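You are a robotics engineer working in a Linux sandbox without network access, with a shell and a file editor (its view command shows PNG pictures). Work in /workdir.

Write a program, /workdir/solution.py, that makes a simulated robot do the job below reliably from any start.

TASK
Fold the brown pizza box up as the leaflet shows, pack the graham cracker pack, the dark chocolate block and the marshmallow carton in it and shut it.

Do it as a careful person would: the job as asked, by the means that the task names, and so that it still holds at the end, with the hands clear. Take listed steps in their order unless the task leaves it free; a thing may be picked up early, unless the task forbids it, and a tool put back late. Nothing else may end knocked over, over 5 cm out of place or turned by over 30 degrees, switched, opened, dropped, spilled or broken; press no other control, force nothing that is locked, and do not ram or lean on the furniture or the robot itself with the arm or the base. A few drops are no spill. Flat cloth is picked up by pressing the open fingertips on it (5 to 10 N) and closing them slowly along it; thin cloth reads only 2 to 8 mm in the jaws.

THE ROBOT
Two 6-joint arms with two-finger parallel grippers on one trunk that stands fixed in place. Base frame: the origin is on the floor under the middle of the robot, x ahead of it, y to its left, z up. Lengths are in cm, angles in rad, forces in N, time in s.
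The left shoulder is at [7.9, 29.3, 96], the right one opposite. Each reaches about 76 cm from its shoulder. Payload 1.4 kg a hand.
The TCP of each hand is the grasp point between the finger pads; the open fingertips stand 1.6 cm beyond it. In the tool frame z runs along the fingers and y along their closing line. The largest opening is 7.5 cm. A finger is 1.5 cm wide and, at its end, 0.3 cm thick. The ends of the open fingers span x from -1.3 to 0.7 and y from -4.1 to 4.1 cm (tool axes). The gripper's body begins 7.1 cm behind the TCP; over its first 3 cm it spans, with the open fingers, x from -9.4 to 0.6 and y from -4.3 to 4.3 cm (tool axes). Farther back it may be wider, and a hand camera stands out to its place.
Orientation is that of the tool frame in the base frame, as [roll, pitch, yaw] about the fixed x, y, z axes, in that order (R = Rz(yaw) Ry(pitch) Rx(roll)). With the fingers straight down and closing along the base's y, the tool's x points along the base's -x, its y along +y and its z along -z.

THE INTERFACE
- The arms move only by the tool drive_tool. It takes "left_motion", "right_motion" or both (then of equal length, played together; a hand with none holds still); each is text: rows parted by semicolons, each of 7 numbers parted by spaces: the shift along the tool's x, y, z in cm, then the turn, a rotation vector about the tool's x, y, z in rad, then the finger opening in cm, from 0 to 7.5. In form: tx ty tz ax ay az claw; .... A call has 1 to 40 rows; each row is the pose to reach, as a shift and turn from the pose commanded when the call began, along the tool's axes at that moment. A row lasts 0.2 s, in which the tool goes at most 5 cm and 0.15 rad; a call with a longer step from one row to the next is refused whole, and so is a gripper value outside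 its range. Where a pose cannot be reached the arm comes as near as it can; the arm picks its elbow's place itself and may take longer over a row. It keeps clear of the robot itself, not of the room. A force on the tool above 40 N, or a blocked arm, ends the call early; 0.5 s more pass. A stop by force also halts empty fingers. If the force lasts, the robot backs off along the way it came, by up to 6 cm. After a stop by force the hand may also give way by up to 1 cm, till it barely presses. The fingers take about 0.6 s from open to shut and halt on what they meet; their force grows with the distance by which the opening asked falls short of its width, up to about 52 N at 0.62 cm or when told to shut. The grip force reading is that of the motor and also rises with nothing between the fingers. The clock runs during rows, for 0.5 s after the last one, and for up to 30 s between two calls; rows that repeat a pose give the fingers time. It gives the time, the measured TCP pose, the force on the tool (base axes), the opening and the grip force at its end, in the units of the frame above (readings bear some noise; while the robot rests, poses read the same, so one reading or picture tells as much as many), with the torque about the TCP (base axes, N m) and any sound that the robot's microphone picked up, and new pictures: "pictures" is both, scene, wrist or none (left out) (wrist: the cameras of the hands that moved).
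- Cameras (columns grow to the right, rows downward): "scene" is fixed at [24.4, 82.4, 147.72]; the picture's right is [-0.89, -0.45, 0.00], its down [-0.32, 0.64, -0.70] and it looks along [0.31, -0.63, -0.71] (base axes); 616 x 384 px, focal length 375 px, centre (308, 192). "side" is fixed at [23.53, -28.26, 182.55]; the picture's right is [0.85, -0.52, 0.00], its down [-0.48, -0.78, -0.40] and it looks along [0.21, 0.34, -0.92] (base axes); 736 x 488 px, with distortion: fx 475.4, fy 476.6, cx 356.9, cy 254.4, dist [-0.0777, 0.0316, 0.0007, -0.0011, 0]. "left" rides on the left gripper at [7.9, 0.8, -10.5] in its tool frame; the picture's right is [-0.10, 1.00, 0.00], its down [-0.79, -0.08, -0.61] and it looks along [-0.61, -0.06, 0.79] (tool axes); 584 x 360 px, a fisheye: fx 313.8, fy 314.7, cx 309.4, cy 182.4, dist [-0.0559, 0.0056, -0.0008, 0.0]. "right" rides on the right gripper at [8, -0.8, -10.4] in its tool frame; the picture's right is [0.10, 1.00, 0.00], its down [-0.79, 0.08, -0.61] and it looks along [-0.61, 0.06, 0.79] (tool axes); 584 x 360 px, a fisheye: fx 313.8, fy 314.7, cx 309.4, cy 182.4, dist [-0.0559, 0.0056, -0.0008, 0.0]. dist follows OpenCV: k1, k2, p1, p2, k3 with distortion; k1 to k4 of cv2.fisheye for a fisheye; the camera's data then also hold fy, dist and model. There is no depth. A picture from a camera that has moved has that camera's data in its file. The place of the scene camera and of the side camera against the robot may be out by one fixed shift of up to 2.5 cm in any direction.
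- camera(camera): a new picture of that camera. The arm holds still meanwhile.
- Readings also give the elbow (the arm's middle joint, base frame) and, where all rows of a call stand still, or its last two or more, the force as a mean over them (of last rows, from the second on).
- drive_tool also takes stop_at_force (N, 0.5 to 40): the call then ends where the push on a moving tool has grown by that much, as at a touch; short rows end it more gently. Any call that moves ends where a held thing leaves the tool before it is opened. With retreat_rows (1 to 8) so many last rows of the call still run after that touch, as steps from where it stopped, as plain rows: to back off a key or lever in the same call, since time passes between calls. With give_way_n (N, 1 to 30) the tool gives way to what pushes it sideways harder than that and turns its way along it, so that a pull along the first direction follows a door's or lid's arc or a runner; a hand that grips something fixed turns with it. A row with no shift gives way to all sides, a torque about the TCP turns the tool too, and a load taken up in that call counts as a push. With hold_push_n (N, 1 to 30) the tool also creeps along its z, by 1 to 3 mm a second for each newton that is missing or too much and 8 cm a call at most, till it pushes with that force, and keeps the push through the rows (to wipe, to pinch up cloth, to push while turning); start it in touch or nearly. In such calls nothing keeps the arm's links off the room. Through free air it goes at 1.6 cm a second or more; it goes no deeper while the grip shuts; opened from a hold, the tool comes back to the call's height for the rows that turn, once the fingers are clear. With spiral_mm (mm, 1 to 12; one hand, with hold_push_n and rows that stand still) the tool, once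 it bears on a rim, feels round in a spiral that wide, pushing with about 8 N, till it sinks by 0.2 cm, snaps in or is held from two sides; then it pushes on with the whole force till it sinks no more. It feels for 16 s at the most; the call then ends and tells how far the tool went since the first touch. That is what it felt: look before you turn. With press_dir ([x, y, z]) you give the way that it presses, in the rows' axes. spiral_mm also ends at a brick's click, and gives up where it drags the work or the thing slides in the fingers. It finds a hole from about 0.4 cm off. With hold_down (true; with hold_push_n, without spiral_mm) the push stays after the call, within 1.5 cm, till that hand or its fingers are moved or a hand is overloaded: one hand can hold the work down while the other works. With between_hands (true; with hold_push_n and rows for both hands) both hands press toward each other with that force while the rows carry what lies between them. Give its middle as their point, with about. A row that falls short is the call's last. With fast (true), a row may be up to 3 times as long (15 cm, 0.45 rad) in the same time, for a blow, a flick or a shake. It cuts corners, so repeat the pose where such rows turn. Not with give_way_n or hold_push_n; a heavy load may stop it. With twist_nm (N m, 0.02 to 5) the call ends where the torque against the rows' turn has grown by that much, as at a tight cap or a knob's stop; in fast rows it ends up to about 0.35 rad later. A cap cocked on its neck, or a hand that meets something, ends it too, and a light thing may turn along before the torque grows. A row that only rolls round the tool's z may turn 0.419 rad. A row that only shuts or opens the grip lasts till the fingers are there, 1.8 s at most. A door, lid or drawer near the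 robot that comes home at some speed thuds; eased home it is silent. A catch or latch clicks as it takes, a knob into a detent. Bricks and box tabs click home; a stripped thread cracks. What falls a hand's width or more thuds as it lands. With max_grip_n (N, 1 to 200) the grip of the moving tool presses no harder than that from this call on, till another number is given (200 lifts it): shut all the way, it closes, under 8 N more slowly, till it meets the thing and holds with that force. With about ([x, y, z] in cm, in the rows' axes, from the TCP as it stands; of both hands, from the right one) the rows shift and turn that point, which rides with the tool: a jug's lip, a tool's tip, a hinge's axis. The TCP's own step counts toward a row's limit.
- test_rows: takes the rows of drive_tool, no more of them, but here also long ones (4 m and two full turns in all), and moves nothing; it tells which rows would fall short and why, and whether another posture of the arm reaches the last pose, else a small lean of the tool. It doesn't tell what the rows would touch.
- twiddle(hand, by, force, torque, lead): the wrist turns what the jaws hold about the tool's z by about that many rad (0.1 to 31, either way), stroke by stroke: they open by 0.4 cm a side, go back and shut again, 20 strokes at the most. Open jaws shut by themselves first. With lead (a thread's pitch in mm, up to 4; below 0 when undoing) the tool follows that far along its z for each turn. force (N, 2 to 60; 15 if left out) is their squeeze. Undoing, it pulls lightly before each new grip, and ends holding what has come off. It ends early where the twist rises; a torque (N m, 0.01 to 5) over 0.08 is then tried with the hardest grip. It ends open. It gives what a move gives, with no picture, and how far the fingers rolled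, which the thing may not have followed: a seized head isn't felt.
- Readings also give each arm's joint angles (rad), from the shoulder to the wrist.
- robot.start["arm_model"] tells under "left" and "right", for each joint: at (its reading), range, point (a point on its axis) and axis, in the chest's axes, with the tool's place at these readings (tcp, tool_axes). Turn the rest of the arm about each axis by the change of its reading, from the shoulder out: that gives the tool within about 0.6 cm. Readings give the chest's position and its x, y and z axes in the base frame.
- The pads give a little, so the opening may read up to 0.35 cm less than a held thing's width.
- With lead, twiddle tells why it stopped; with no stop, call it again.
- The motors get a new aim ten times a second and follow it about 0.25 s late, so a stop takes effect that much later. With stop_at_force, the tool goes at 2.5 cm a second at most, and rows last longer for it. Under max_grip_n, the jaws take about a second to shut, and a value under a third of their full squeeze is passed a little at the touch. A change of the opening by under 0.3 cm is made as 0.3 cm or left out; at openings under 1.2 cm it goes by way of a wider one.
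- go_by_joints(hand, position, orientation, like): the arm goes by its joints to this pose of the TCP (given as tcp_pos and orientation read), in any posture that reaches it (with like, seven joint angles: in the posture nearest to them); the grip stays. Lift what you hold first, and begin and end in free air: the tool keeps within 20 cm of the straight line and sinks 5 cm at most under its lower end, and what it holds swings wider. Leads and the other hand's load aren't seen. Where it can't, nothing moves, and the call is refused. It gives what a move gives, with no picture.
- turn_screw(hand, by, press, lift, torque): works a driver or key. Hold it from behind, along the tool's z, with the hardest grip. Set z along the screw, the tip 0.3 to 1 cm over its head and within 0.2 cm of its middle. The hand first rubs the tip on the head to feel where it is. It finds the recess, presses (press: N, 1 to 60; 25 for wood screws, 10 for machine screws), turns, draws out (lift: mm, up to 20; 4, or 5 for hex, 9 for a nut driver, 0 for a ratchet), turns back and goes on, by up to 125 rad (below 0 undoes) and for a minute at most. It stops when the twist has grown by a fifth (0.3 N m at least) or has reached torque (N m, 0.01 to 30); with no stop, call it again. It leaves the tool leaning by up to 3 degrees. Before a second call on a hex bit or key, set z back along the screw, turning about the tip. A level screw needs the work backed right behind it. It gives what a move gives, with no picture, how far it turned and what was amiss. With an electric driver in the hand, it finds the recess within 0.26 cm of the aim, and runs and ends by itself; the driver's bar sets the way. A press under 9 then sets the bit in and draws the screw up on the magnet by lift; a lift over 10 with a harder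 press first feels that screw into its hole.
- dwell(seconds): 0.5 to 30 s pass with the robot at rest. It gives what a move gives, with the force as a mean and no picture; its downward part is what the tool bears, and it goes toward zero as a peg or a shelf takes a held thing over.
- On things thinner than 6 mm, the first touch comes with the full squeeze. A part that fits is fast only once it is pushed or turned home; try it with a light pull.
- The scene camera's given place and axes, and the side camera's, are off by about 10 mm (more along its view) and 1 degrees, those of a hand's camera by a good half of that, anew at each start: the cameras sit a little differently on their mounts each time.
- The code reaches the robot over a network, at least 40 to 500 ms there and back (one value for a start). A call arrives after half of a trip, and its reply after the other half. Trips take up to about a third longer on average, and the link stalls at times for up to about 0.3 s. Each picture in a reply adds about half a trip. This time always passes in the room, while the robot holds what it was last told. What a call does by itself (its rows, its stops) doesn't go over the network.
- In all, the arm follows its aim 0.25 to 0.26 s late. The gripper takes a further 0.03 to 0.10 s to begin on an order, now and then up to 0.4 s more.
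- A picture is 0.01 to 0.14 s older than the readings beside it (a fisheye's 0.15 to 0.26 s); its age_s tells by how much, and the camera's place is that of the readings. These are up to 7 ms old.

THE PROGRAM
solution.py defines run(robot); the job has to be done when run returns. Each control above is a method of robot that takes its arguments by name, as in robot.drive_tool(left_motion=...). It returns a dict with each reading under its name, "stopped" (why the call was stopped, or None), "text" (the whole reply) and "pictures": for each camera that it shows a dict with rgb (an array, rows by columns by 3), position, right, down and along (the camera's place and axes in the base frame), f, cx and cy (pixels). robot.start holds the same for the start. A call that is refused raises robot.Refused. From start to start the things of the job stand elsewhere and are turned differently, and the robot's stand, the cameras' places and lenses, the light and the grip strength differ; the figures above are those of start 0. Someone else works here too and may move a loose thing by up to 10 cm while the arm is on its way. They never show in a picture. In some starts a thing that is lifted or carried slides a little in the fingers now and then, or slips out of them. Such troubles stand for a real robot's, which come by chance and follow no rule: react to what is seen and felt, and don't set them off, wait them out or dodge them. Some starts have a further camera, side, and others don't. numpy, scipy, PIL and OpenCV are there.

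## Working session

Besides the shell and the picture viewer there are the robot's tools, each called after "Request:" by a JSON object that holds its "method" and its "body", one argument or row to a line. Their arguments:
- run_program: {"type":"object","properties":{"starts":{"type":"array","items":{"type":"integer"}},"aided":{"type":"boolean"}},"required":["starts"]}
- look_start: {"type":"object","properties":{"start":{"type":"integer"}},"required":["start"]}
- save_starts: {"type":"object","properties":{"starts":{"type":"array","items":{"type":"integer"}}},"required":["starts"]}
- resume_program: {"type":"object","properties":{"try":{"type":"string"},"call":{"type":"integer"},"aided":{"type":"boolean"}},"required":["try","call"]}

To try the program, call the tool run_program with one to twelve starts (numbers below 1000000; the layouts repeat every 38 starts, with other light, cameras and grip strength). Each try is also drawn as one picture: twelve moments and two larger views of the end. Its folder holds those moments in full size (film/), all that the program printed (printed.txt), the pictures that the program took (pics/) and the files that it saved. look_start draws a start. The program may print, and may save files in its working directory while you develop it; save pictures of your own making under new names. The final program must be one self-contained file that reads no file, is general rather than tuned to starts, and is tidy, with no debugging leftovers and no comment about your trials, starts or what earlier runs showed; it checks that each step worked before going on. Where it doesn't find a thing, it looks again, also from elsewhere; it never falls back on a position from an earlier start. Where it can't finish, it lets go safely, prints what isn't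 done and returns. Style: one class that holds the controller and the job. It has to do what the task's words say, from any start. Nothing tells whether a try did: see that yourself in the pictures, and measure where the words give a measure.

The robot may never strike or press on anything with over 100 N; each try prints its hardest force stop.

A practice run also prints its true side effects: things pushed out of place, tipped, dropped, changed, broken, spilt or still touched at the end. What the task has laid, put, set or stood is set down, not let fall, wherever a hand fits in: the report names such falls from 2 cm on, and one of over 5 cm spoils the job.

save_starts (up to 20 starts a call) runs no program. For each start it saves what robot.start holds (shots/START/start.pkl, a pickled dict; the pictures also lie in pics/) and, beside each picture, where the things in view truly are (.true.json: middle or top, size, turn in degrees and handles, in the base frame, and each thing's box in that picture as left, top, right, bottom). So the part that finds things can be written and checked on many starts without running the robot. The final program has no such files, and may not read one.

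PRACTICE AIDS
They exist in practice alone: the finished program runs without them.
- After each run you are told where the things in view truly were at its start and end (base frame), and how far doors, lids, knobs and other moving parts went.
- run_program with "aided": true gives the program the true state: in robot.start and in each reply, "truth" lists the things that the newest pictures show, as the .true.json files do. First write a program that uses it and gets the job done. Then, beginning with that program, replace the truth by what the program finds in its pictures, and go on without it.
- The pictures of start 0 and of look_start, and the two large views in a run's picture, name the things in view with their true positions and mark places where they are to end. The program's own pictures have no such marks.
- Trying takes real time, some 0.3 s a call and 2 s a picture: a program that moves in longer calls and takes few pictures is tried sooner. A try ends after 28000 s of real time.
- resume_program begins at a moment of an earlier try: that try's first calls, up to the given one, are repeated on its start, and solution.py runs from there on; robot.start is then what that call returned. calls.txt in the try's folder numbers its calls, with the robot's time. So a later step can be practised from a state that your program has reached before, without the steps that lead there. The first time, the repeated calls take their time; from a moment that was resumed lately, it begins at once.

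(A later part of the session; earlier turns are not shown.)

```bash
cd /workdir && cat src/g_front.py src/h_lid.py src/i_pack.py
```

```text
    def plan_front(self, name):
        """Chooses the hands and postures for rolling the front wall over the ears; gives the cost and the choice."""
        skew, pitch, finger = grid((-10, 0, 10), range(-15, 31, 5), (1, -1))
        R = np.stack([straddling(-Y, skew, roll, pitch, finger) for roll in (25, 25, 35, 38, 42, 0, 0)], 1)
        tips = np.array([(-22.5, 8), (-22.5, .6), (-15, 8), (-6.5, 8.5), (-7.3, 4), (-8.8, 2.4), (-8.8, 9)]) @ [Y, Z]
        cost = (pitch / 12) ** 2 + (skew / 6) ** 2 + poor_catch(R[:, 0], -Y)
        options = []
        for hand in HANDS:
            places, axes, holding = self.holds(OTHER[hand], FRONT_HOLDS, [self.folds])
            total, i, j = self.best_pair(self.postures(hand, tips, R, 3, cost, touching=PANELS), holding)
            if i is not None:
                options.append((total, hand, skew[i], pitch[i], finger[i], places[j], axes[j]))
        return self.cheapest(options)

    def roll_front(self, name, hand, skew, pitch, finger, spot, axes):
        """Wedges under the inner wall and stands the front wall up by it."""

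        def way(angle):
            return -np.cos(np.radians(angle)) * Y + np.sin(np.radians(angle)) * Z

        def leaned(roll):
            return straddling(-Y, skew, roll, pitch, finger)

        R, at = leaned(25), pad(LIFT_GAP, finger)
        self.hold_down(OTHER[hand], spot, axes)
        start = -22 * Y + lowest(R, LIFT_GAP, finger) * Z
        self.hover(hand, start + 8 * Z, R, LIFT_GAP, at)
        edge = start + 1.7 * Y
        self.touch(hand, start, R, LIFT_GAP, at)
        self.move(hand, [edge - .2 * Z, edge], R, LIFT_GAP, [Y, 4 * Y], at, 1.2)
        tips, frames, forces, rolls = [], [], [], []
        for wall, bend, radius, roll, force in ((3, 13, 5.2, 32, (-4, 1.5)), (8, 22, 4.8, 40, (-3, 2)), (15, 32, 4.3, 40, (-2.5, 2)), (25, 36, 4, 40, (-2, 2)),
                                                (40, 34, 4, 38, (-1.5, 2)), (55, 30, 4, 38, (-1, 2)), (72, 30, 4, 38, (-1, 2.5)), (86, 36, 4, 38, (-1.5, 3))):
            tips.append(-9.15 * Y + .15 * Z + 5.7 * way(wall) + radius * way(wall + bend) - .15 * way(wall + bend + 90))
            frames.append(np.array([way(wall + bend), X, way(wall + bend + 90)]).T)
            forces.append(frames[-1] @ [force[0], 0, force[1]])
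            rolls.append(leaned(roll))
        self.shove(hand, tips, np.array(rolls), LIFT_GAP, at, forces, frames, [(2.5 * (k > 0), 1, 3) for k in range(len(tips))])
        self.move(hand, [tips[-2], tips[-3], tips[-3] + 4 * (Z - Y), tips[-3] + 9 * Z - 6 * Y], rolls[-1], LIFT_GAP, at=at, speed=1.5)
        self.withdraw(OTHER[hand])

    def lock_stages(self):
        """States of the inner wall as it is rolled in: the inner fingertip's places, the wall's frames, the pushes, the rolls and openings."""
        first = [self.folds[crease] for crease in FRONT]
        # the three creases, the fingertip's distance from the last one, the hand's roll, the push along and across the inner wall
        stages = np.array([(first[0] - 15, *first[1:], 4, 35, 0, 0), (*first, 4, 35, 0, 0), (75, 25, 34, 4, 35, -.5, 1.5), (87, 30, 37, 4, 35, -1.5, 3),
                           (88, 36, 43, 4, 35, -1.5, 4), (88, 42, 50, 3.8, 35, -1, 5), (88, 50, 60, 3.6, 35, 0, 6), (88, 60, 70, 3.4, 32, 0, 7)], float)
        states = self.posed(FRONT, stages)
        Rp, tp = map(np.array, zip(*(panel_frames(folds)['inner wall'] for folds in states)))
        tips, frames = tp - (15.34 + stages[:, 3:4]) * Rp[..., 1], Rp @ np.array([-Y, X, Z]).T
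        return states, tips, frames, apply(frames, stages[:, [5, 5, 6]] * [1, 0, 1]), stages[:, 4], np.array([7] * 6 + [4.9, 4])

    def plan_lock(self, name):
        """Chooses the hands and postures for rolling the inner wall in; gives the cost and the choice."""
        states, tips, _, _, rolls, gaps = self.lock_stages()
        skew, pitch, finger = grid((-10, 0, 10), range(-15, 31, 5), (1, -1))
        R = np.stack([straddling(-Y, skew, roll, pitch, finger) for roll in (rolls[0], *rolls[1::2], -5, 0)], 1)
        tips, gaps = np.r_[[tips[0] + 3 * (Z - Y)], tips[1::2], [(0, -7, .8), (0, -7, 10)]], np.r_[7, gaps[1::2], 3, 4]
        options = []
        for hand in HANDS:
            places, axes, holding = self.holds(OTHER[hand], FRONT_HOLDS, states[3::3])
            rolling = self.postures(hand, tips, R, gaps, (pitch / 12) ** 2 + (skew / 6) ** 2, [self.folds, *states[1::2], *states[-1:] * 2], PANELS,
                                    at=pad(gaps, -finger[:, None]), stepwise=True)
            total, i, j = self.best_pair(rolling, holding)
            if i is not None:
                options.append((total, hand, skew[i], pitch[i], finger[i], places[j], axes[j]))
        return self.cheapest(options)

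    def lock_front(self, name, hand, skew, pitch, finger, spot, axes):
        """Rolls the raised inner wall over the ears with the inner fingertip, pinches it against the front wall and rubs it down."""
        states, tips, frames, forces, rolls, gaps = self.lock_stages()
        R, at = straddling(-Y, skew, rolls, pitch, finger), pad(7, -finger)
        tips = np.array([just_touching(name, folds, tip, A, 5, -frame[:, 2], -finger) for folds, tip, A, frame in zip(states, tips, R, frames)])
        self.hold_down(OTHER[hand], spot, axes)
        self.hover(hand, tips[0] + 3 * (Z - Y), R[0], 7, at)
        self.move(hand, tips[:2], R[:2], 7, at=at, speed=1.5)
        self.shove(hand, tips[2:6], R[2:6], 7, at, forces[2:6], frames[2:6], [(2, 1, 3)] * 4)
        for k in (6, 7):
            self.move(hand, [tips[k]] * 2, R[k], gaps[k], (forces[k, 2] - 3) * Z, pad(gaps[k], -finger), .8)
        for roll, gap, lift in ((12, 3.2, -5), (-5, 3, -4), (-5, 0, 0), (0, 0, 0)):
            R = straddling(-Y, skew, roll, pitch, finger)
            self.move(hand, [(0, -9.35, 1)] * 3, R, gap, lift * Z, pad(max(gap, 1.2), finger), .8)
        for height in (1, 2.6, 2.6):
            if not self.locked:
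                self.move(hand, [(0, -8.8, height)] * 2, R, 1.3 * (height > 1), speed=.6)
                self.move(hand, [(0, -8.8, height)] * 4, R, 0, max_grip_n=5)
                self.move(hand, [(0, -8.8, z) for z in (height, height, .8, .8)], R, 0, np.outer([4, 8, 8, 11], -Z), speed=.25)
        self.move(hand, [(0, -8.8, 1), (0, -8.8, 1), (0, -8.8, 10)], R, [1.3, 4, 4], speed=1, max_grip_n=200)
        self.withdraw(OTHER[hand])

    def plan_seat(self, name):
        """Chooses the hand and posture for pressing on the front wall's top; gives the cost and the choice."""
        skew, roll, pitch, finger = grid((-20, 0, 20), range(-30, 31, 10), (-6, 0, 6), (1, -1))
        R, cost = straddling(X, skew, roll, pitch, finger), (skew / 20) ** 2 + (roll / 25) ** 2 + (pitch / 5) ** 2
        options = []
        for hand in HANDS:
            numbers, costs, _ = self.postures(hand, [(0, -8.7, 12), (0, -8.7, 5.8)], R, 0, cost, touching=PANELS, force=np.outer([0, -22], Z), best=1)
            options += [(cost, hand, R[i]) for i, cost in zip(numbers, costs)]
        return self.cheapest(options)

    def seat_tabs(self, name, hand, R):
        """Presses on the front wall's top, harder and harder, till the tabs click into their slots."""
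        top = np.array([0, -8.7, 5.8 + lowest(R)])
        self.park(OTHER[hand])
        self.hover(hand, top + 6 * Z, R, 0)
        self.move(hand, top + Z, R, 0)
        for force in (4, 10, 16, 22):
            if not self.locked and self.tip(hand)[0][2] > 5:
                self.move(hand, [top] * 2, R, 0, -force * Z, speed=.6)
        self.move(hand, [top, top + 6 * Z], R, 0, speed=1.5)

    def posed(self, names, rows):
        """The box's states with these creases at the angles of each row."""
        return [{**self.folds, **dict(zip(names, row))} for row in rows]

    def steady(self, hand, states):
        """Ways to hold the box by a side, near the front, while the lid goes through these states."""
        ways = []
        for wall in ('near side', 'far side'):
            tips, R, (numbers, costs, balls) = self.wall_grips(hand, wall, [-3, 0, -5], states)
            ways += [(costs, [(wall, tips[i], R[i]) for i in numbers], balls)]
        costs, grips, balls = zip(*ways)
        return sum(grips, []), np.concatenate(costs), np.concatenate(balls)

    def plan_lid(self, name):
        """Chooses the hands and postures for raising the lid; gives the cost and the choice."""
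        states = self.posed(LID, np.linspace((18, 12, 36), LID_OVER, 3))
        place, skew, pitch, finger = grid((0, -3, 3), (-10, 0, 10), range(-15, 31, 5), (1, -1))
        low = np.stack([straddling(Y, skew, 25, pitch, finger)] * 2, 1)
        tips, R = pinching('lid flap', states, np.c_[place, 34 + 0 * place, 0 * place], 90 + finger * pitch, finger)
        tips = np.concatenate([place[:, None, None] * X + [(0, 37.5, 8), (0, 37, .6)], tips], 1)
        cost = (pitch / 20) ** 2 + (skew / 8) ** 2 + (place / 5) ** 2 + poor_catch(low[:, 0], Y)
        options = []
        for hand in HANDS:
            total, i, grip = self.best_pair(self.postures(hand, tips, np.concatenate([low, R], 1), 3, cost, touching=LID), self.steady(OTHER[hand], states))
            if i is not None:
                options.append((total, hand, place[i], skew[i], pitch[i], finger[i], grip))
        return self.cheapest(options)

    def raise_lid(self, name, hand, place, skew, pitch, finger, grip):
        """Wedges under the lid's flap, lifts and pinches it, and stands the back wall up by it."""
        R, at = straddling(Y, skew, 25, pitch, finger), pad(LIFT_GAP, finger)
        self.take_wall(OTHER[hand], *grip)
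        start = place * X + 38 * Y + lowest(R, LIFT_GAP, finger) * Z
        self.hover(hand, start + 8 * Z, R, LIFT_GAP, at)
        edge = start - 1.7 * Y
        self.touch(hand, start, R, LIFT_GAP, at)
        self.move(hand, [edge - .2 * Z, edge], R, LIFT_GAP, [-Y, -3 * Y], at, 1.2)
        # the three creases, the fingertip's distance from the last one, the hand's roll, the push along and across the flap
        stages = np.array([(1, 1, 16, 4.3, 32, -3, 1.5), (3, 2, 26, 3.8, 38, -2, 1.5), (7, 5, 33, 3, 38, -1, 1), (12, 9, 36, 2.4, 35, 0, 1), (18, 12, 36, 2, 28, 0, 1)])
        Rp, tp = map(np.array, zip(*(panel_frames(folds)['lid flap'] for folds in self.posed(LID, stages))))
        tips = apply(Rp, np.c_[place + 0 * stages[:, 3], 32 + stages[:, 3], 0 * stages[:, 3] - CARD / 2]) + tp
        frames = Rp @ np.array([Y, X, Z]).T
        self.shove(hand, tips, straddling(Y, skew, stages[:, 4], pitch, finger), LIFT_GAP, at, apply(frames, stages[:, [5, 5, 6]] * [1, 0, 1]), frames, [(1, 1, 2)] * len(tips))
        states = self.posed(LID, np.linspace((18, 12, 36), LID_OVER, 10))
        tips, R = pinching('lid flap', states, (place, 34, 0), 90 + finger * pitch, finger)
        self.pinch(hand, tips[[0] * 4], R[0], (3.4, 1.8, .4, .4), finger=finger)
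        self.move(hand, tips, R, 0, speed=2)
        self.call('dwell', seconds=15)
        tips, R = pinching('lid flap', self.posed(LID, np.linspace(LID_OVER, (45, 15, 22), 5)), (place, 34, 0), 90 + finger * pitch, finger)
        self.move(hand, tips, R, 0, speed=1.5)
        self.let_go(hand, tips[-1], R[-1])
        self.leave_wall(OTHER[hand], *grip[1:])

    def let_go(self, hand, tip, R, gap=4.5):
        """Opens a pinch slowly and draws the fingers back."""
        self.move(hand, [tip] * 3, R, [.8, 2, gap], speed=.4)
        self.move(hand, tip - 5 * R[:, 2], R, gap)

    def plan_twist(self, name):
        """Chooses how to pinch a flap of the raised lid and bend it over, and how the lid leans meanwhile."""
        point, bearings, firsts, last, leans = self.twisting(name)
        bearing, finger = grid(bearings, (1, -1))
        rest, names, ways, options = [self.folds[crease] for crease in LID[:2]], (*LID[:2], name), {hand: [] for hand in HANDS}, []
        for first in self.folds[name] + np.array(firsts):
            for lean in leans:
                states = self.posed(names, [(*rest, self.folds[name])] * 2 + list(np.linspace((*rest, first), (*lean, last), 5)))
                tips, R = pinching(name, states, np.tile(point, (len(bearing), 1)), bearing, finger)
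                R[:, :2] = R[:, 2:3]
                pushed = [{**folds, 'lid flap': -35} if name not in LID and folds[name] > 100 else folds for folds in states]
                tips[:, 0] -= 6 * R[:, 0, :, 2]
                cost = ((bearing - bearings[0]) / 40) ** 2 + ((sum(lean) - sum(rest)) / 60) ** 2 + ((first - self.folds[name]) / 35) ** 2
                for hand in HANDS:
                    found = self.postures(hand, tips, R, np.array([6, 6, 1, 1, 1, 1, 1]), cost, pushed, LID + (name,), best=2, stepwise=True)
                    ways[hand] += [(cost, (bearing[i], finger[i], states[2:]), balls) for i, cost, balls in zip(*found)]
        for hand in HANDS:
            if ways[hand]:
                costs, choices, balls = zip(*sorted(ways[hand], key=lambda way: way[0])[:8])
                total, choice, grip = self.best_pair((choices, np.array(costs), np.array(balls)), self.steady(OTHER[hand], choices[0][2][::4]))
                if choice:
                    options.append((total, hand, *choice, grip))
        return self.cheapest(options)

    @staticmethod
    def twisting(name):
        """Where a flap of the lid is pinched, from which bearings, how far it may be turned beforehand and is turned, and the lid's leans."""
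        out = PANELS[name][1]
        if name == 'lid flap':
            return (0, 34, 0), 90 + np.array([0, 10, -10, 20, -20, 30, -30, 40, -40]), (0,), 118, [(5, 5), (15, 5), (25, 5), (35, 0), (45, -10)]
        return ((PANELS[name][2] + 3.5) * out + 28 * Y, 90 - out[0] * np.array([10, -10, 0, 20, 30, 40]), (0, 15, 30), 156,
                [(35, 5), (50, 5), (65, 10), (80, 15)])

    def twist(self, name, hand, bearing, finger, states, grip):
        """Pinches a wing or the flap of the raised lid, bends it over, and holds it there for the crease to set."""
        point, names = self.twisting(name)[0], (*LID[:2], name)
        first, last = (np.array([state[crease] for crease in names]) for state in states[::4])
        tips, R = pinching(name, [self.folds] + self.posed(names, np.linspace(first, last, 12)), point, bearing, finger)
        self.take_wall(OTHER[hand], *grip)
        self.hover(hand, tips[0] - 6 * R[1, :, 2], R[1], 6.5)
        self.move(hand, tips[0], R[1], 6.5)
        self.pinch(hand, tips[[0, 0, 1]], R[1])
        self.move(hand, tips[1:], R[1:], 0, speed=1.5)
        self.call('dwell', seconds=5 if name in LID else 20)
        rest = 1 + round(11 * max(0, .6 * last[2] - first[2]) / (last[2] - first[2]))
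        self.move(hand, tips[:rest - 1:-1], R[:rest - 1:-1], 0, speed=1.2)
        self.let_go(hand, tips[rest], R[rest], 3)
        self.leave_wall(OTHER[hand], *grip[1:])

    # ------------------------------------------------------------ packing

    def snack_pose(self, name):
        """A snack's middle and axes in the box's frame."""
        (middle, R, _), (origin, Rb) = self.things[name], self.box_frame()
        return (middle - origin) @ Rb, Rb.T @ R

    def plan_carry(self, name, spin, way):
        """Chooses the hand and its axes on a snack, where it lies and on its way down; gives the cost and the choice."""
        half, (middle, axes) = SNACKS[name][0], self.snack_pose(name)
        pitch, roll, finger, flip = grid(range(-15, 51, 5), (0, 8, -8), (1, -1), (0, 1))
        taking, laying = axes @ straddling(Y, 0, roll, pitch, finger), spin @ turn(2, flip * np.pi) @ straddling(Y, 0, 0, pitch, finger)
        spots = np.array([middle + 9 * Z, middle, way[0] + 5 * Z, way[-1] + half[2] * Z])
        gaps, cost = 2 * half[1] + np.array([2.6, 2.6, 0, 0]), ((pitch - 15) / 20) ** 2 + (roll / 5) ** 2
        options = []
        for hand in HANDS:
            numbers, costs, _ = self.postures(hand, spots, np.stack([taking, taking, laying, laying], 1), np.minimum(gaps, 7.5), cost,
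                                              touching=[name, *self.packed, 'near back ear', 'far back ear'], best=1)
            options += [(cost, hand, axes.T @ taking[i], laying[i], way) for i, cost in zip(numbers, costs)]
        return self.cheapest(options)

    def plan_pack(self, name):
        passing, landing, resting = SNACKS[name][1]
        return self.plan_carry(name, np.eye(3), np.array([(0, passing, 3), (0, landing, 2.8), (0, landing, .5), (0, resting, .45), (0, resting, 0)]) + CARD * Z)

    def carry(self, name, hand, grip, laying, way):
        """Takes a snack by its long sides and lays it down, the middle of its underside going this way."""
        half = SNACKS[name][0]
        (middle, axes), wide = self.snack_pose(name), min(7.5, 2 * half[1] + 2.6)
        height = max(2 * half[2] - 1.5, .3 + lowest(axes @ grip, wide))
        self.park(OTHER[hand])
        self.hover(hand, middle + 9 * Z, axes @ grip, wide, thing=name)
        middle, axes = self.snack_pose(name)
        tip, R, way = middle + (height - half[2]) * Z, axes @ grip, way + height * Z
        self.move(hand, [tip + 7 * Z, tip + 3 * Z, tip], R, wide, speed=1.5)
        self.move(hand, [tip] * 6, R, 0, max_grip_n=8)
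        self.check_grip(hand, name)
        self.found.discard(name)
        self.packed.discard(name)
        self.move(hand, tip + 7 * Z, R, 0, speed=2)
        self.check_grip(hand, name)
        self.swing(hand, way[0] + 4 * Z, laying)
        self.check_grip(hand, name)
        self.move(hand, [*way, way[-1] - .1 * Z], laying, 0, speed=.7)
        gap = self.readings[hand + '_finger_gap'] + .8
        self.move(hand, [way[-1]] * 3, laying, gap, speed=.5)
        self.move(hand, way[-1] + np.outer([2.5, 9], Z), laying, gap, speed=1.5)

    def check_grip(self, hand, name):
        if abs(self.readings[hand + '_finger_gap'] - 2 * SNACKS[name][0][1]) > .8:
            raise RuntimeError(f'the {name} is not in the fingers as it should be')

    def swing(self, hand, goal, R):
        """Takes what the hand holds straight across, turning it the way that the wrist allows."""
        tip = self.tip(hand)[0]
        start, end = self.joints(hand), self.joints_for(hand, np.array(goal, float), R)
        share = np.linspace(0, 1, 9)[1:, None]
        turned = self.box_frame()[1].T @ self.mounting(hand)[0] @ chain(hand, start + share * (end - start) + self.value(hand)[:6])[1]
        self.move(hand, tip + share * (goal - tip), turned, 0, speed=3)

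    def locate(self, *names):
        """Looks down into the box for snacks; those that are not in there are found on the table."""
        origin, Rb = self.box_frame()
        hand = HANDS[int(origin[1] < 15)]
        x, y, yaw = grid(np.arange(-6, 6.1, .5), np.arange(-8, 8.1, .5), np.radians(np.arange(0, 180, 6)))
        for _ in range(2):
            postures = self.viewpoints(hand, origin, (30, 38), 2000)
            eyes = np.array([self.camera_pose({'name': hand, 'joints': q})[0] for q in postures])
            pictures = self.view_from(hand, postures[np.argsort(length(eyes[:, :2] - origin[:2]))])
            self.assume('box', doubt=(.4, .4, .02))
            self.confirm('box', pictures)
            origin, Rb = self.box_frame()
            poses = np.c_[np.c_[x, y] @ Rb[:2, :2].T + origin[:2], yaw + self.box[2]]
            names = [name for name in names if not (pictures and self.find_packed(name, pictures[0], poses))]
            if not names:
                return
        for name in names:
            self.packed.discard(name)
            self.seek(name, self.overview())

    def find_packed(self, name, picture, poses):
        """Tells if a snack's colour fills its outline at one of these poses in the box, and if so, keeps that pose."""
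        before = self.estimates()
        self.packed.add(name)
        self.search(name, [picture], poses, .5)
        self.fit(picture, name)
        if cv2.mean(picture[name].clip(0), self.shadow(picture, name)[0])[0] < .35:
            self.state, self.spread = before
            return False
        self.found.add(name)
        return True

    def lies_well(self, name, tolerance):
        """Tells if a snack lies in the box, clear of the wings' way and within so much of its lane."""
        if name not in self.packed:
            return False
        (middle, axes), (half, lanes) = self.snack_pose(name), SNACKS[name]
        extent = np.abs(axes[:2]) @ half
        return abs(middle[0]) + extent[0] < 7.2 + .2 * tolerance and abs(middle[1] - lanes[2]) + extent[1] < half[1] + tolerance

    def pack_snack(self, name):
        self.tried.clear()
        for attempt in range(6):
            if self.lies_well(name, 2 + attempt):
                return
            if name in self.packed:
                cost, *choice = self.plan_pack(name)
                if cost > COLLIDING:
                    continue
            else:
                choice = self.arrange(name, lambda: self.plan_pack(name), STORE)
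            self.attempt(self.carry, name, *choice)
            self.locate(*self.packed | {name})
        if name not in self.packed:
            raise RuntimeError(f'the {name} does not get into the box')

    def check_packing(self):
        for name in 2 * list(SNACKS):
            if name not in self.packed:
                self.pack_snack(name)
        if len(self.packed) < len(SNACKS):
            raise RuntimeError('the snacks do not stay in the box')
```

```bash
cd /workdir && cat src/j_shut.py src/k_job.py; cat dev/aid.py dev/rp.py dev/last.sh dev/ed.py; ls runs | tail -12
```

```text
    def lid_stages(self):
        """States of the closing lid, with how far from its hinge it is pushed, and the opening of the pushing hand."""
        first = np.array([self.folds[name] for name in LID[:2]])
        stages = np.array([(48, 13, 15, 2), (72, 17, 13.5, 3), (89, 22, 11.5, 4), (89.5, 38, 9, 6), (89.8, 50, 6.8, 6.5), (90, 59, 5.1, 6.5)], float)
        stages = np.r_[[(*first, np.interp(first.sum(), [60, 150], [15, 8]), 2)], stages[(stages[:, :2].sum(1) > first.sum() + 12) | (stages[:, 0] == 90)]]
        return self.posed(LID[:2], stages), stages[:, 2], stages[:, 3]

    @staticmethod
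    def on_face(name, folds, place, reach):
        """A point on the outer face of a panel of the lid, so far from its crease, and the way into that face."""
        Rp, tp = panel_frames(folds)[name]
        return tp + Rp @ (place, PANELS[name][2] + reach, -CARD / 2), Rp[:, 2]

    def tuck_stages(self):
        """States of the lid as its flap is tucked in: where the inner and the outer finger lie, the hand's roll and the push."""
        # the lid's crease and the flap's, how far from the edge the inner and the outer finger lie, the push on the lid and on the flap
        rest = min(self.folds['lid flap'], 72)
        stages = np.array([(48, rest - 25, 3, 4.2, 0, 0), (60, rest - 15, 3, 3.8, .7, 0), (66, 85, 3.5, 3.4, 1, 2),
                           (68, 110, 4, 3.4, 1, 3), (73, 107, 4, 3.4, 1, 3), (77, 102, 4, 3.2, 1, 2.5)])
        states = self.posed(LID, np.c_[np.full(len(stages), 90), stages[:, :2]])
        tops, downs = map(np.array, zip(*(self.on_face('lid', folds, 0, width_of('lid') - inner) for folds, inner in zip(states, stages[:, 2]))))
        faces, backs = map(np.array, zip(*(self.on_face('lid flap', folds, 0, outer) for folds, outer in zip(states, stages[:, 3]))))
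        return states, tops, faces, np.degrees(np.arctan2(*(tops - faces).T[:0:-1])), stages[:, 4:5] * downs + stages[:, 5:] * backs

    def plan_shut(self, name):
        """Chooses the hands and postures for shutting the lid; gives the cost and the choice."""
        states, reaches, gaps = self.lid_stages()
        skew, pitch, finger = grid((-15, 0, 15), range(-30, 41, 10), (1, -1))
        R = np.stack([straddling(Y, skew, roll, pitch, finger) for roll in np.interp(reaches, [5, 14], [41, 28])], 1)
        tips = np.array([self.on_face(name, folds, 0, reach)[0] for folds, reach in zip(states, reaches)]) + Y
        order = np.r_[0, :len(states)]
        path = np.tile(tips[order], (len(R), 1, 1))
        path[:, 0] += 1.5 * Y - 6 * R[:, 0, :, 2]
        tucked, tops, _, rolls, _ = self.tuck_stages()
        ways = skews, pitches, fingers = grid((-10, 0, 10), range(-20, 31, 5), (1, -1))
        axes = np.stack([straddling(-Y, skews, roll, pitches, fingers) for roll in (12, *rolls, 40)], 1)
        spots, widths = np.r_[[(0, -4, 5.8)], tops, [(0, -9.7, 3.5)]], np.r_[7.5, [5.5] * len(tops), 0]
        options = []
        for hand in HANDS:
            behind = self.postures(hand, path, R[:, order], gaps[order], (pitch / 25) ** 2 + (skew / 15) ** 2, states[:1] + states, LID,
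                                   at=pad(gaps[order], -finger[:, None]), stepwise=True)
            ahead = self.postures(OTHER[hand], spots, axes, widths, (pitches / 15) ** 2 + (skews / 8) ** 2, [{**tucked[0], name: 90}, *tucked, tucked[0]],
                                  PANELS, at=pad(widths, -fingers[:, None]), stepwise=True)
            total, i, j = self.best_pair(behind, ahead)
            if i is not None:
                options.append((total, hand, R[i], finger[i], [way[j] for way in ways]))
        return self.cheapest(options)

    def shut_lid(self, name, hand, R, finger, ahead):
        """One hand pushes the lid over and then backs the box; the other stops it from sliding and tucks the flap in."""
        states, reaches, gaps = self.lid_stages()
        spots, ways = zip(*(self.on_face('lid', folds, 0, reach) for folds, reach in zip(states, reaches)))
        tips = np.array([just_touching('lid', folds, spot, A, gap, -way, -finger) for folds, spot, A, way, gap in zip(states, spots, R, ways, gaps)])
        forces = np.array([way * max(0, .3 * (folds['lid'] - 10)) / reach for folds, way, reach in zip(states, ways, reaches)])
        at, other, stop, axes = pad(gaps, -finger), OTHER[hand], np.array([0, -9.7, 3.5]), straddling(-Y, ahead[0], 40, *ahead[1:])
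        self.hover(other, stop - 2 * Y + 5 * Z, axes, 0)
        self.move(other, [stop - 2 * Y, stop], axes, 0, speed=1.5)
        self.busy.add(other)
        self.hover(hand, tips[0] + 2.5 * Y - 6 * R[0, :, 2], R[0], gaps[0], at[0])
        self.move(hand, tips[0] + 2.5 * Y, R[0], gaps[0], at=at[0])
        for k in range(len(states)):
            self.move(hand, [tips[k]] * 2, R[k], gaps[k], forces[k], at[k], 1.2)
        for crease in LID[:2]:
            self.assume(crease, states[-1][crease], 5)
        self.busy = {hand}
        self.move(other, stop - 4 * Y + 2 * Z, axes, 0)
        self.tuck_flap(other, *ahead)

    def tuck_flap(self, hand, skew, pitch, finger):
        """Straddles the lid's front edge, folds the flap in with the outer finger and leads it down into the box."""
        for top, face, roll, force in zip(*self.tuck_stages()[1:]):
            gap, R = min(7.5, length(top - face)), straddling(-Y, skew, roll, pitch, finger)
            if not force.any():
                self.hover(hand, top - 3 * R[:, 2], R, gap, pad(gap, -finger))
            self.move(hand, [face] * 2, R, gap, force, pad(gap, finger), .8)
        R, gaps = straddling(-Y, skew, 12, pitch, finger), np.array([gap, gap, 7.5, 7.5])
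        self.move(hand, [top] * 4, R, gaps, -2 * Z, pad(gaps, -finger), 1)
        top[2] = 5.8
        self.move(hand, [top] * 2, R, 7.5, -8 * Z, pad(7.5, -finger), 1)
        self.call('dwell', seconds=30)
        self.withdraw(OTHER[hand], 14)
        self.move(hand, [top + .5 * Z, top + 2 * Z], R, 7.5, at=pad(7.5, -finger), speed=.5)
        self.withdraw(hand, 14)

    # ------------------------------------------------------------ making room

    def course(self, thing, goal, shares):
        """Rotations and shifts, in the box's frame, that take a thing these shares of its way to a goal."""
        start, (origin, Rb) = self.value(thing), self.box_frame()
        middle, way = (np.r_[start[:2], self.table] - origin) @ Rb, np.r_[(goal - start)[:2], 0] @ Rb
        spins = turn(2, np.multiply(shares, goal[2] - start[2]))
        return spins, middle - spins @ middle + np.outer(shares, way)

    def way_is_clear(self, thing, goal, carried=False):
        """Tells if a thing can slide to a goal, or at least lie there, well on the table and without coming near anything else."""
        (R, t), (plate, local, _), (origin, Rb) = self.plates(thing), RIMS[thing], self.box_frame()
        spins, shifts = self.course(thing, goal, [1] if carried else np.linspace(0, 1, 8))
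        weight, inside, room = (6 * Y, 4, 2) if thing == 'box' else (self.snack_pose(thing)[0], 8, 3)
        points = np.r_[[weight], ((apply(R[plate], local) + t[plate])[::2] - origin) @ Rb]
        points = (points @ np.swapaxes(spins, 1, 2) + shifts[:, None]) @ Rb.T + origin
        blocks = {**self.things, **({} if thing == 'box' else self.panel_blocks(self.folds, 0))}
        gaps = (distance_to_block(points, block).min(1) for name, block in blocks.items() if name != thing and name not in self.packed)
        return outside(self.top, points[-1, 0]) < -inside and all(gap.min() > (room if carried else min(gap[0] - .1, 2)) for gap in gaps)

    def handles(self, thing):
        return [side for side in LIFT_HOLDS if thing == 'box' and self.folds[side] > 50]

    def plan_slide(self, thing, goal):
        """Chooses how to slide a thing: the box by a raised side if it has one, else under pressing fingertips."""
        walls = self.handles(thing)
        if walls:
            wall, place, pitch, finger = grid(range(len(walls)), (0, -4, 4), range(-40, 41, 10), (1, -1))
            out = np.array([PANELS[side][1] for side in walls])[wall.astype(int)]
            tips, gap = 8.75 * out + np.outer(place, Y) + 3 * Z, 3.5
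            R, cost = straddling(out.T, 0, 2, pitch, finger), (pitch / 45) ** 2 + (place / 8) ** 2
        else:
            skew, pitch = grid(range(0, 360, 10), range(-20, 61, 5))
            spot, gap = CARD * Z if thing == 'box' else self.snack_pose(thing)[0] + PLATES[thing][1] * Z, 1.5
            tips, R, cost = np.tile(spot, (len(skew), 1)), straddling(Y, skew, 0, pitch, 1), (pitch / 40) ** 2
        (spin,), (shift,) = self.course(thing, goal, [1])
        ends = tips @ spin.T + shift if walls else tips + SLIP * shift
        path = np.stack([tips + 7 * Z, tips, ends, ends + 7 * Z], 1)
        states = [self.folds] * 2 + [dict.fromkeys(PANELS, 0.) if thing == 'box' else self.folds] * 2
        options = []
        for hand in HANDS:
            numbers, costs, _ = self.postures(hand, path, np.stack([R, R, spin @ R, spin @ R], 1), gap, cost, states, [thing, *walls], -8 * Z, best=1, stepwise=True)
            options += [(cost, goal, hand, tips[i], R[i], gap, walls and walls[int(wall[i])]) for i, cost in zip(numbers, costs)]
        return self.cheapest(options)

    def slide(self, thing, goal, hand, tip, R, gap, wall):
        spins, shifts = self.course(thing, goal, np.linspace(0, 1, 7))
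        if wall:
            angle = self.folds[wall]
            self.take_wall(hand, wall, tip, R, 0)
            self.move(hand, apply(spins, tip) + shifts + .1 * Z, spins @ R, 0, speed=1.5)
            self.assume(thing, goal, (1, 1, .05))
            self.assume(wall, angle, 3)
            return self.leave_wall(hand, tip, R)
        tip, press = tip + lowest(R, gap) * Z, 12 if thing == 'box' else 6
        tips = tip + SLIP * shifts
        self.park(OTHER[hand])
        self.hover(hand, tip + 7 * Z, R, gap, thing=thing)
        self.touch(hand, tip, R, gap)
        self.move(hand, tip, R, gap, -press * Z, speed=1)
        self.move(hand, tips, R, gap, press * (.4 * unit(tips[-1] - tips[0]) - Z), speed=1.2)
        self.move(hand, [tips[-1], tips[-1] + 7 * Z], R, gap, speed=1.5)
        self.assume(thing, goal, (1, 1, .05))

    def plan_shift(self, thing, goal):
        """Chooses between carrying and sliding a thing to a goal; gives the cost, the action and its choice."""
        if thing in SNACKS and self.way_is_clear(thing, goal, True):
            (middle, axes), ((spin,), (shift,)) = self.snack_pose(thing), self.course(thing, goal, [1])
            cost, *choice = self.plan_carry(thing, spin @ axes, (spin @ middle + shift) * [1, 1, 0] + np.outer([3, 0], Z))
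            if cost < COLLIDING:
                return cost, self.carry, *choice
        if (self.handles(thing) or goal[2] == self.value(thing)[2]) and self.way_is_clear(thing, goal):
            cost, *choice = self.plan_slide(thing, goal)
            return cost, self.slide, *choice
        return np.inf,

    def better_place(self, thing, planner, ideal, cost):
        """How to get a thing to a place at which a plan is easier, near the ideal one and the present one; or None."""
        start, scale = self.value(thing), np.array([4, 8, .25] if thing == 'box' else [6, 6, 1])
        yaws = np.arange(-.6, .91, .15) if self.handles(thing) else [start[2]] + [0] * (thing in SNACKS)
        goals = np.transpose(grid(np.arange(30, 55 if thing == 'box' else 63, 2), np.arange(-43, 29, 3), yaws))
        goals = goals[np.argsort(length((goals - ideal) / scale) + .4 * length((goals - start) / scale) + self.chance.random(len(goals)) / 2)]
        best, tried = (min(cost - 3, HOPELESS), None), 0
        for goal in goals:
            effort, *shift = self.plan_shift(thing, goal)
            if effort < COLLIDING:
                self.state[SLOTS[thing]] = goal
                best = self.cheapest([best, (planner()[0], shift)])
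                self.state[SLOTS[thing]] = start
                tried += 1
            if best[1] and best[0] < EASY - 2 + tried / 3 or tried > (12 if best[0] < COLLIDING - 2 and thing == 'box' else 150):
                break
        return best[1]

    def arrange(self, thing, planner, ideal):
        """Gives a planner's choice, after shifting the thing to a better place if need be."""
        cost, *choice = planner()
        for shifts in range(5):
            shift = cost > EASY + 3 * shifts and self.better_place(thing, planner, ideal, cost)
            if not shift:
                break
            self.attempt(shift[0], thing, *shift[1:])
            self.tried.clear()
            if thing == 'box':
                self.observe([{side: self.folds[side] for side in self.handles(thing)}])
            else:
                self.seek(thing, self.overview())
            cost, *choice = planner()
        if cost >= HOPELESS:
            raise RuntimeError(f'the hands cannot get at the {thing}')
        return choice

    # ------------------------------------------------------------ the job

    def attempt(self, action, *arguments):
        try:
            action(*arguments)
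        except RuntimeError as trouble:
            print(f'Starting this step afresh, as {trouble}.')
            self.release()

    def fold(self, *steps):
        """Takes steps till the last one is seen to have worked, each time the first whose crease is not bent enough.

        A step is: its crease, the least angle, the angles that it usually leaves, its planner and action, and a good place for the box.
        """
        tries = np.zeros(len(steps))
        while True:
            wanting = [self.folds[name] < least * (1 - .025 * count) for (name, least, *_), count in zip(steps, tries)]
            if not wanting[-1]:
                return
            number = max((k + 1 for k in range(len(steps)) if not wanting[k]), default=0)
            name, _, hoped, planner, action, ideal = steps[number]
            tries[number] += 1
            if tries[number] == 1:
                self.tried.clear()
            if tries[number] > 5:
                raise RuntimeError(f'the {name} does not stay folded')
            choice = self.arrange('box', lambda: planner(name), ideal)
            before = {crease: self.folds[crease] for crease in hoped}
            self.attempt(action, name, *choice)
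            self.observe([hoped, before, {crease: (hoped[crease] + before[crease]) / 2 for crease in hoped}])

    def lock(self, *steps):
        """Folds the front wall by these steps, and presses it down till its tabs are heard to click."""
        for _ in range(4):
            self.fold(*steps)
            if not self.locked:
                self.attempt(self.seat_tabs, 'wall top', *self.arrange('box', lambda: self.plan_seat('wall top'), STATION))
                self.observe([{name: self.folds[name] for name in FRONT}, steps[-2][2]])
            if self.locked:
                return
        print('The tabs of the inner wall were not heard to click.')

    def plan_stow(self, name):
        """The cost of a snack's place: for packing it from there, and for lying where the box is to be folded."""
        place, (middle, R, half) = self.box, self.things[name]
        self.state[SLOTS['box']] = PACKING_STATION
        cost = self.plan_pack(name)[0]
        self.state[SLOTS['box']] = place
        return min(cost, HOPELESS) + 12 * (middle[1] + np.abs(R[1]) @ half > STATION[1] - 23),

    def stow(self):
        for name in 2 * sorted(SNACKS, key=lambda name: self.value(name)[1]):
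            with suppress(RuntimeError):
                self.arrange(name, lambda: self.plan_stow(name), STORE)

    def chores(self):
        """What the job consists of, in the order of the leaflet."""

        def start(name):
            return name, 7, {name: 15}, self.plan_start, self.start_flap, STATION

        def lift(side):
            return start(side), (side, 58, {side: 74}, self.plan_raise, self.raise_flap, STATION)

        def crease(side):
            ears = {name: -14 for name in PANELS if PANELS[name][0] == side}
            return *lift(side), (side, 83, {side: 88, **ears}, self.plan_crease, self.crease, STATION)

        def ear(name):
            return f'folding the {name}', self.fold, (name, 70, {name: 88, PANELS[name][0]: 88}, self.plan_ear, self.fold_ear, STATION)

        def twist(name, least, angle, ideal):
            return f'folding the {name}', self.fold, (name, least, {**dict(zip(LID, (32, 4, -6))), name: angle}, self.plan_twist, self.twist, ideal)

        return [('finding the things', self.survey),
                ('making room', self.stow),
                *((f'raising the {side}', self.fold, *lift(side)) for side in LIFT_HOLDS),
                *((f'creasing the {side}', self.fold, *crease(side)) for side in LIFT_HOLDS),
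                ('loosening the inner wall', self.fold, start('inner wall')),
                ear('near front ear'), ear('far front ear'),
                ('locking the front wall', self.lock, start('inner wall'),
                 ('front wall', 30, dict(zip(FRONT, (46, 8, 16))), self.plan_front, self.roll_front, STATION),
                 ('inner wall', 80, dict(zip(FRONT, (90, 80, 98))), self.plan_lock, self.lock_front, STATION)),
                ear('near back ear'), ear('far back ear'),
                ('raising the back wall', self.fold, start('lid flap'), ('back wall', 22, dict(zip(LID, (37, 9, 2))), self.plan_lid, self.raise_lid, STATION)),
                twist('near wing', 83, 90, (44, 8, .1)), twist('far wing', 83, 90, (45, 7, .6)), twist('lid flap', 50, 66, (44, 8, .2)),
                ('setting the box to be packed', self.arrange, 'box', lambda: self.plan_shut('lid'), PACKING_STATION),
                *((f'packing the {name}', self.pack_snack, name) for name in SNACKS),
                ('checking what is packed', self.check_packing),
                ('shutting the lid', self.fold, ('lid', 86, dict(zip(LID, (89, 92, 87))), self.plan_shut, self.shut_lid, PACKING_STATION))]

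    def work(self):
        chores = self.chores()
        try:
            for what, action, *arguments in chores:
                if what not in self.finished:
                    action(*arguments)
                    self.finished.add(what)
        except RuntimeError as trouble:
            print(f'Giving up, as {trouble}. Not done: {", ".join(what for what, *_ in chores if what not in self.finished)}.')
            self.release()
        for hand in self.parked:
            with suppress(RuntimeError):
                self.park(hand)


def run(robot):
    BoxJob(robot).work()
import sys,os,pickle,re,time,traceback,importlib
for k in('OMP_NUM_THREADS','OPENBLAS_NUM_THREADS'): os.environ[k]='1'
from full import *
np.set_printoptions(precision=1,suppress=True,linewidth=200)
TN={n:'brown pizza box '+n.replace('near','left').replace('far','right').replace('wing','lid wing') for n in PANELS}
AB={n:''.join(w[0] for w in n.split()) for n in [*PANELS,*SNACKS,'box','leaflet']};AB['far wing']='fW';AB['near wing']='nW'
class Aid(BoxJob):
    """the job, logged against the truth; can go on from a saved moment"""
    KEEP=('robot','saved','log','mv','until')
    def __init__(s,robot,run=None,n0=0,until=None):
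        s.log=open('log.txt','w',buffering=1);s.mv=open('moves.txt','w',buffering=1);s.saved={};s.until=until;s.robot=robot
        if run:
            s.__dict__.update(pickle.load(open('/workdir/runs/%s/state%d.pkl'%(run,n0),'rb')))
            s.cameras={h:{**c,'table':np.zeros(c['shape'],bool)} for h,c in s.cameras.items()}
        else:
            s.nc=0;s.T={};s.TT={};s.take(robot.start);BoxJob.__init__(s,robot)
        s.t0=time.time()
    def say(s,*a): print('#%d'%s.nc,*a,file=s.log);print('#%d'%s.nc,*a,file=s.mv)
    def take(s,r):
        for t in (r.get('truth') or []): s.T[t['name']]=t;s.TT[t['name']]=s.nc
    def call(s,control,**a):
        try: r=BoxJob.call(s,control,**a)
        finally: s.nc+=1
        for ln in r['text'].split('\n'):
            if not re.match(r'(time_s|(left|right)_(tcp|ori|wrist|moment|finger|gripper|joint|elbow)|chest|(left|right) joints allow|truth|taken|stops so far|(left|right)_mean)',ln) and ln.strip(): s.say('  >>',ln[:200])
        s.take(r);return r
    def save(s):
        d={k:v for k,v in s.__dict__.items() if k not in s.KEEP}
        d['cameras']={h:{**{k:v for k,v in c.items() if np.ndim(v) <2 or k=='pose'},'shape':c['table'].shape} if 0 else {**{k:v for k,v in c.items() if not(isinstance(v,np.ndarray) and v.size>100)},'shape':c['table'].shape} for h,c in s.cameras.items()}
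        d['readings']={k:v for k,v in s.readings.items() if k not in('pictures','truth')}
        pickle.dump(d,open('state%d.pkl'%s.nc,'wb'))
    def true(s):
        t=s.T.get('brown pizza box')
        if not t: return ''
        return '%.1f %.1f y%.0f t%.0f '%(*t['centre'][:2],t['yaw'],t['tilt'])+' '.join(f"{AB[n]}={s.T[TN[n]]['now']:.0f}" for n in PANELS if TN[n] in s.T and abs(s.T[TN[n]]['now'])>.5)
    def errs(s):
        t=s.T.get('brown pizza box')
        if not t: return 'est %s '%s.box+' '.join('%s=%.0f'%(AB[n],a) for n,a in s.folds.items() if a)
        o='e[%.1f %.1f %.1f]'%(*(s.box[:2]-t['centre'][:2]),np.degrees(s.box[2])-t['yaw'])
        o+=''.join(' %s%+.0f'%(AB[n],s.folds[n]-s.T[TN[n]]['now']) for n in PANELS if TN[n] in s.T and abs(s.folds[n]-s.T[TN[n]]['now'])>3)
        for n in SNACKS:
            if n in s.found and n in s.T:
                e=s.value(n)[:2]-s.T[n]['centre'][:2]-(s.box[:2]-t['centre'][:2]);a=(np.degrees(s.value(n)[2])-s.T[n]['yaw']+90)%180-90
                if length(e)>.8 or abs(a)>5: o+=' %s%s%.0f'%(AB[n],e,a)
        return o
    def drive(s,h,q,*a,**k):
        try: BoxJob.drive(s,h,q,*a,**k)
        finally:
            f=sys._getframe(1)
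            while f.f_code.co_name in('move','press','pinch','touch'): f=f.f_back
            at=sys._getframe(1).f_locals.get('at',TIP);at=np.reshape(at,(-1,3))[-1];want=sys._getframe(1).f_locals.get('tips')
            if f.f_code.co_name!='travel': print('#%d'%s.nc,h[0],f.f_code.co_name,'' if want is None else np.reshape(want,(-1,3))[-1],'at',s.tip(h,at)[0],'F',*np.round(s.readings[h+'_wrist_force']).astype(int),'g%.2f'%s.readings[h+'_finger_gap'],s.lag(h),'|',s.true(),file=s.mv)
    def lag(s,h):
        if h not in s.aim: return ''
        p,R=s.read_pose(h);d=length(p-s.aim[h][0]);return 'L%.0f/%.2f'%(d,length(rotvec(R.T@s.aim[h][1]))) if d>7 else ''
    def picture(s,c):
        p=BoxJob.picture(s,c);p['nc']=s.nc;print(s.nc,c,*p.get('joints',[]),file=open('taken.txt','a'));return p
    def hover(s,h,*a,**k):
        b=s.box
        try: BoxJob.hover(s,h,*a,**k)
        finally: print('#%d'%s.nc,h[0],'glance',s.lastfit,(s.box-b)*[1,1,57],s.errs(),file=s.mv)
    def fit(s,p,t,*a):
        s.lastfit=BoxJob.fit(s,p,t,*a);s.__dict__.setdefault('fits',[]).append(int(s.lastfit));return s.lastfit
    def observe(s,*a):
        s.fits=[]
        try: BoxJob.observe(s,*a)
        finally: s.say('  seen',s.errs(),s.fits if len(s.fits)>12 or min(s.fits,default=0)<0 else '','|',s.true());s.save()
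    def survey(s):
        s.fits=[]
        try: BoxJob.survey(s)
        finally: s.say('survey',s.errs(),'z%.2f'%s.table,s.fits[20:28],s.fits[44:],'|',s.true());s.save()
    def seek(s,n,p):
        try: BoxJob.seek(s,n,p)
        finally:
            if s.finished: t=s.T.get(n,{});s.say('  sought',AB[n],s.value(n),t.get('centre'),t.get('yaw'),t.get('tilt'))
    def locate(s,*N):
        s.fits=[]
        try: BoxJob.locate(s,*N);s.say('  located',*['%s%s%s t%s'%(AB[n],'' if n in s.packed else ' OUT',s.snack_pose(n)[0],s.T.get(n,{}).get('tilt')) for n in N],s.errs(),s.fits)
        finally: s.save()
    def arrange(s,t,planner,ideal):
        def p():
            r=planner();s.cost=r[0];return r
        return BoxJob.arrange(s,t,p,ideal)
    def attempt(s,action,*a):
        if s.until and s.until in action.__name__+' '+a[0]: raise KeyboardInterrupt
        s.say('%s %s'%(action.__name__,AB[a[0]]),*([a[1],a[2]] if action.__name__=='slide' else ['c%.0f'%getattr(s,'cost',0),a[1][0]]),'t=%.0f/%.0f'%(s.readings['time_s'],time.time()-s.t0))
        def run(*a):
            try: action(*a)
            except RuntimeError as e: s.say('  TROUBLE',e,[f.name+':%d'%f.lineno for f in traceback.extract_tb(e.__traceback__)[1:4]],'|',s.true());raise
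        BoxJob.attempt(s,run,*a)
    def go(s):
        try: s.work()
        except KeyboardInterrupt: pass
        except Exception: s.say(traceback.format_exc()[-900:])
        s.say('END t=%.0f/%.0f'%(s.readings['time_s'],time.time()-s.t0),len(s.finished),'|',s.true())
import sys,glob,json,os;sys.path.insert(0,'/workdir/dev')
from aid import *
from cam import start
def pics(b,run,lo,hi):
    d='/workdir/runs/'+run;b.aim={};o=[]
    F=[f for f in sorted(glob.glob(d+'/pics/*.png'),key=lambda f:int(os.path.basename(f).split('_')[0])) if '/000_' not in f]
    L=[l.split() for l in open(d+'/taken.txt')] if os.path.exists(d+'/taken.txt') else [[k+1,f[:-4].split('_')[-1]] for k,f in enumerate(F)]
    for f,l in zip(F[-len(L):],L):
        if lo<=int(l[0])<=hi:
            assert f.endswith(l[1]+'.png')
            p=json.load(open(f[:-3]+'json'));p['rgb']=cv2.imread(f)[...,::-1].copy();p={**b.develop(l[1],p),'nc':int(l[0])}
            if l[2:]: p['joints']=np.array(l[2:],float)
            o.append(p)
    return o
def restore(run,n):
    b=BoxJob.__new__(BoxJob);b.__dict__.update(pickle.load(open(glob.glob('/workdir/runs/%s/state%d.pkl'%(run,n))[0],'rb')));return b
def draw(b,p,things=('box',),maps=None,size=(584,360),crop=None):
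    im=p['rgb'].copy()
    if maps: im=np.where(p[maps][...,None]>0,im,np.where(p[maps][...,None]<0,im*[.5,.5,1.2],im*[.3,.8,.3])).clip(0,255).astype(np.uint8)
    k=1
    if crop:
        u,v=b.project(p,np.r_[b.value(things[0])[:2],b.table]).astype(int);w=int(crop*584/360);im=np.pad(im,((400,400),(400,400),(0,0)))[v+400-crop:v+400+crop,u+400-w:u+400+w];o=np.array([u-w,v-crop])
    else: o=0
    k=np.array(size)/im.shape[1::-1];im=cv2.resize(im,size,interpolation=cv2.INTER_AREA if k[0]<1 else cv2.INTER_CUBIC)
    for t in things:
        for u in b.project(p,b.silhouette(p,t)[2]): cv2.circle(im,tuple(int(x) for x in (u-o+.5)*k),1,(255,0,0),-1)
    cv2.putText(im,'%s %s'%(p.get('nc',''),p['name']),(3,14),0,.5,(255,255,0),1)
    return im
def sheet(ims,cols=3):
    ims=list(ims);ims+=[ims[0]*0]*(-len(ims)%cols)
    cv2.imwrite('/workdir/view/b.png',np.vstack([np.hstack(ims[i:i+cols]) for i in range(0,len(ims),cols)])[...,::-1])
def events(run):
    """(call, step before, true folds) of each observe"""
    d='/workdir/runs/'+run;o=[];step=''
    inv={v:k for k,v in AB.items()}
    for ln in open(d+'/log.txt'):
        w=ln.split()
        if ' t=' in ln and 'END' not in ln: step=w[1]+' '+w[2]
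        if len(w)>1 and w[1]=='seen':
            T=dict.fromkeys(PANELS,0.)
            for x in ln.rsplit('|',1)[1].split()[4:]: k,v=x.split('=');T[[n for n in PANELS if AB[n]==k][0]]=float(v)
            o.append((int(w[0][1:]),step,T))
    return o
# usage: last.sh [run prefix] [file] [from] [to]
d=/workdir/runs/$1; python3 - $d/${2:-log}.txt ${3:-0} ${4:-99999} <<'P'
import sys,re
prev={}
for ln in open(sys.argv[1]):
    ln=ln.rstrip()
    if 'stops so far' in ln: continue
    if '|' in ln:
        a,b=ln.rsplit('|',1);w=b.split();cur={'box':' '.join(w[:4]),**dict(x.split('=') for x in w[4:])}
        ch=[(v if k=='box' else k+'='+v) for k,v in cur.items() if prev.get(k)!=v]+[k+'=0' for k in prev if k not in cur];prev=cur
        ln=a+'| '+' '.join(ch)
    m=re.match(r'#(\d+)',ln)
    if m and not int(sys.argv[2])<=int(m[1])<=int(sys.argv[3]): continue
    print(re.sub(r'\[ +','[',re.sub(r' +',' ',ln)).replace('-0.0','0').replace('. ',' ').replace('.]',']')[:230])
P
def sub(p,*pairs):
    p='/workdir/src/'+p+'.py';s=open(p).read()
    for a,b in zip(pairs[::2],pairs[1::2]):
        assert a in s,(p,a);s=s.replace(a,b)
    open(p,'w').write(s)
def cut(p,a,b,new):
    p='/workdir/src/'+p+'.py';s=open(p).read();i=s.index(a);j=s.index(b,i) if b else len(s);open(p,'w').write(s[:i]+new+s[j:])
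075_start0
075_start1
075_start2
075_start7
076_start0
076_start1
076_start14
076_start15
077_start24
077_start3
077_start31
077_start4
```

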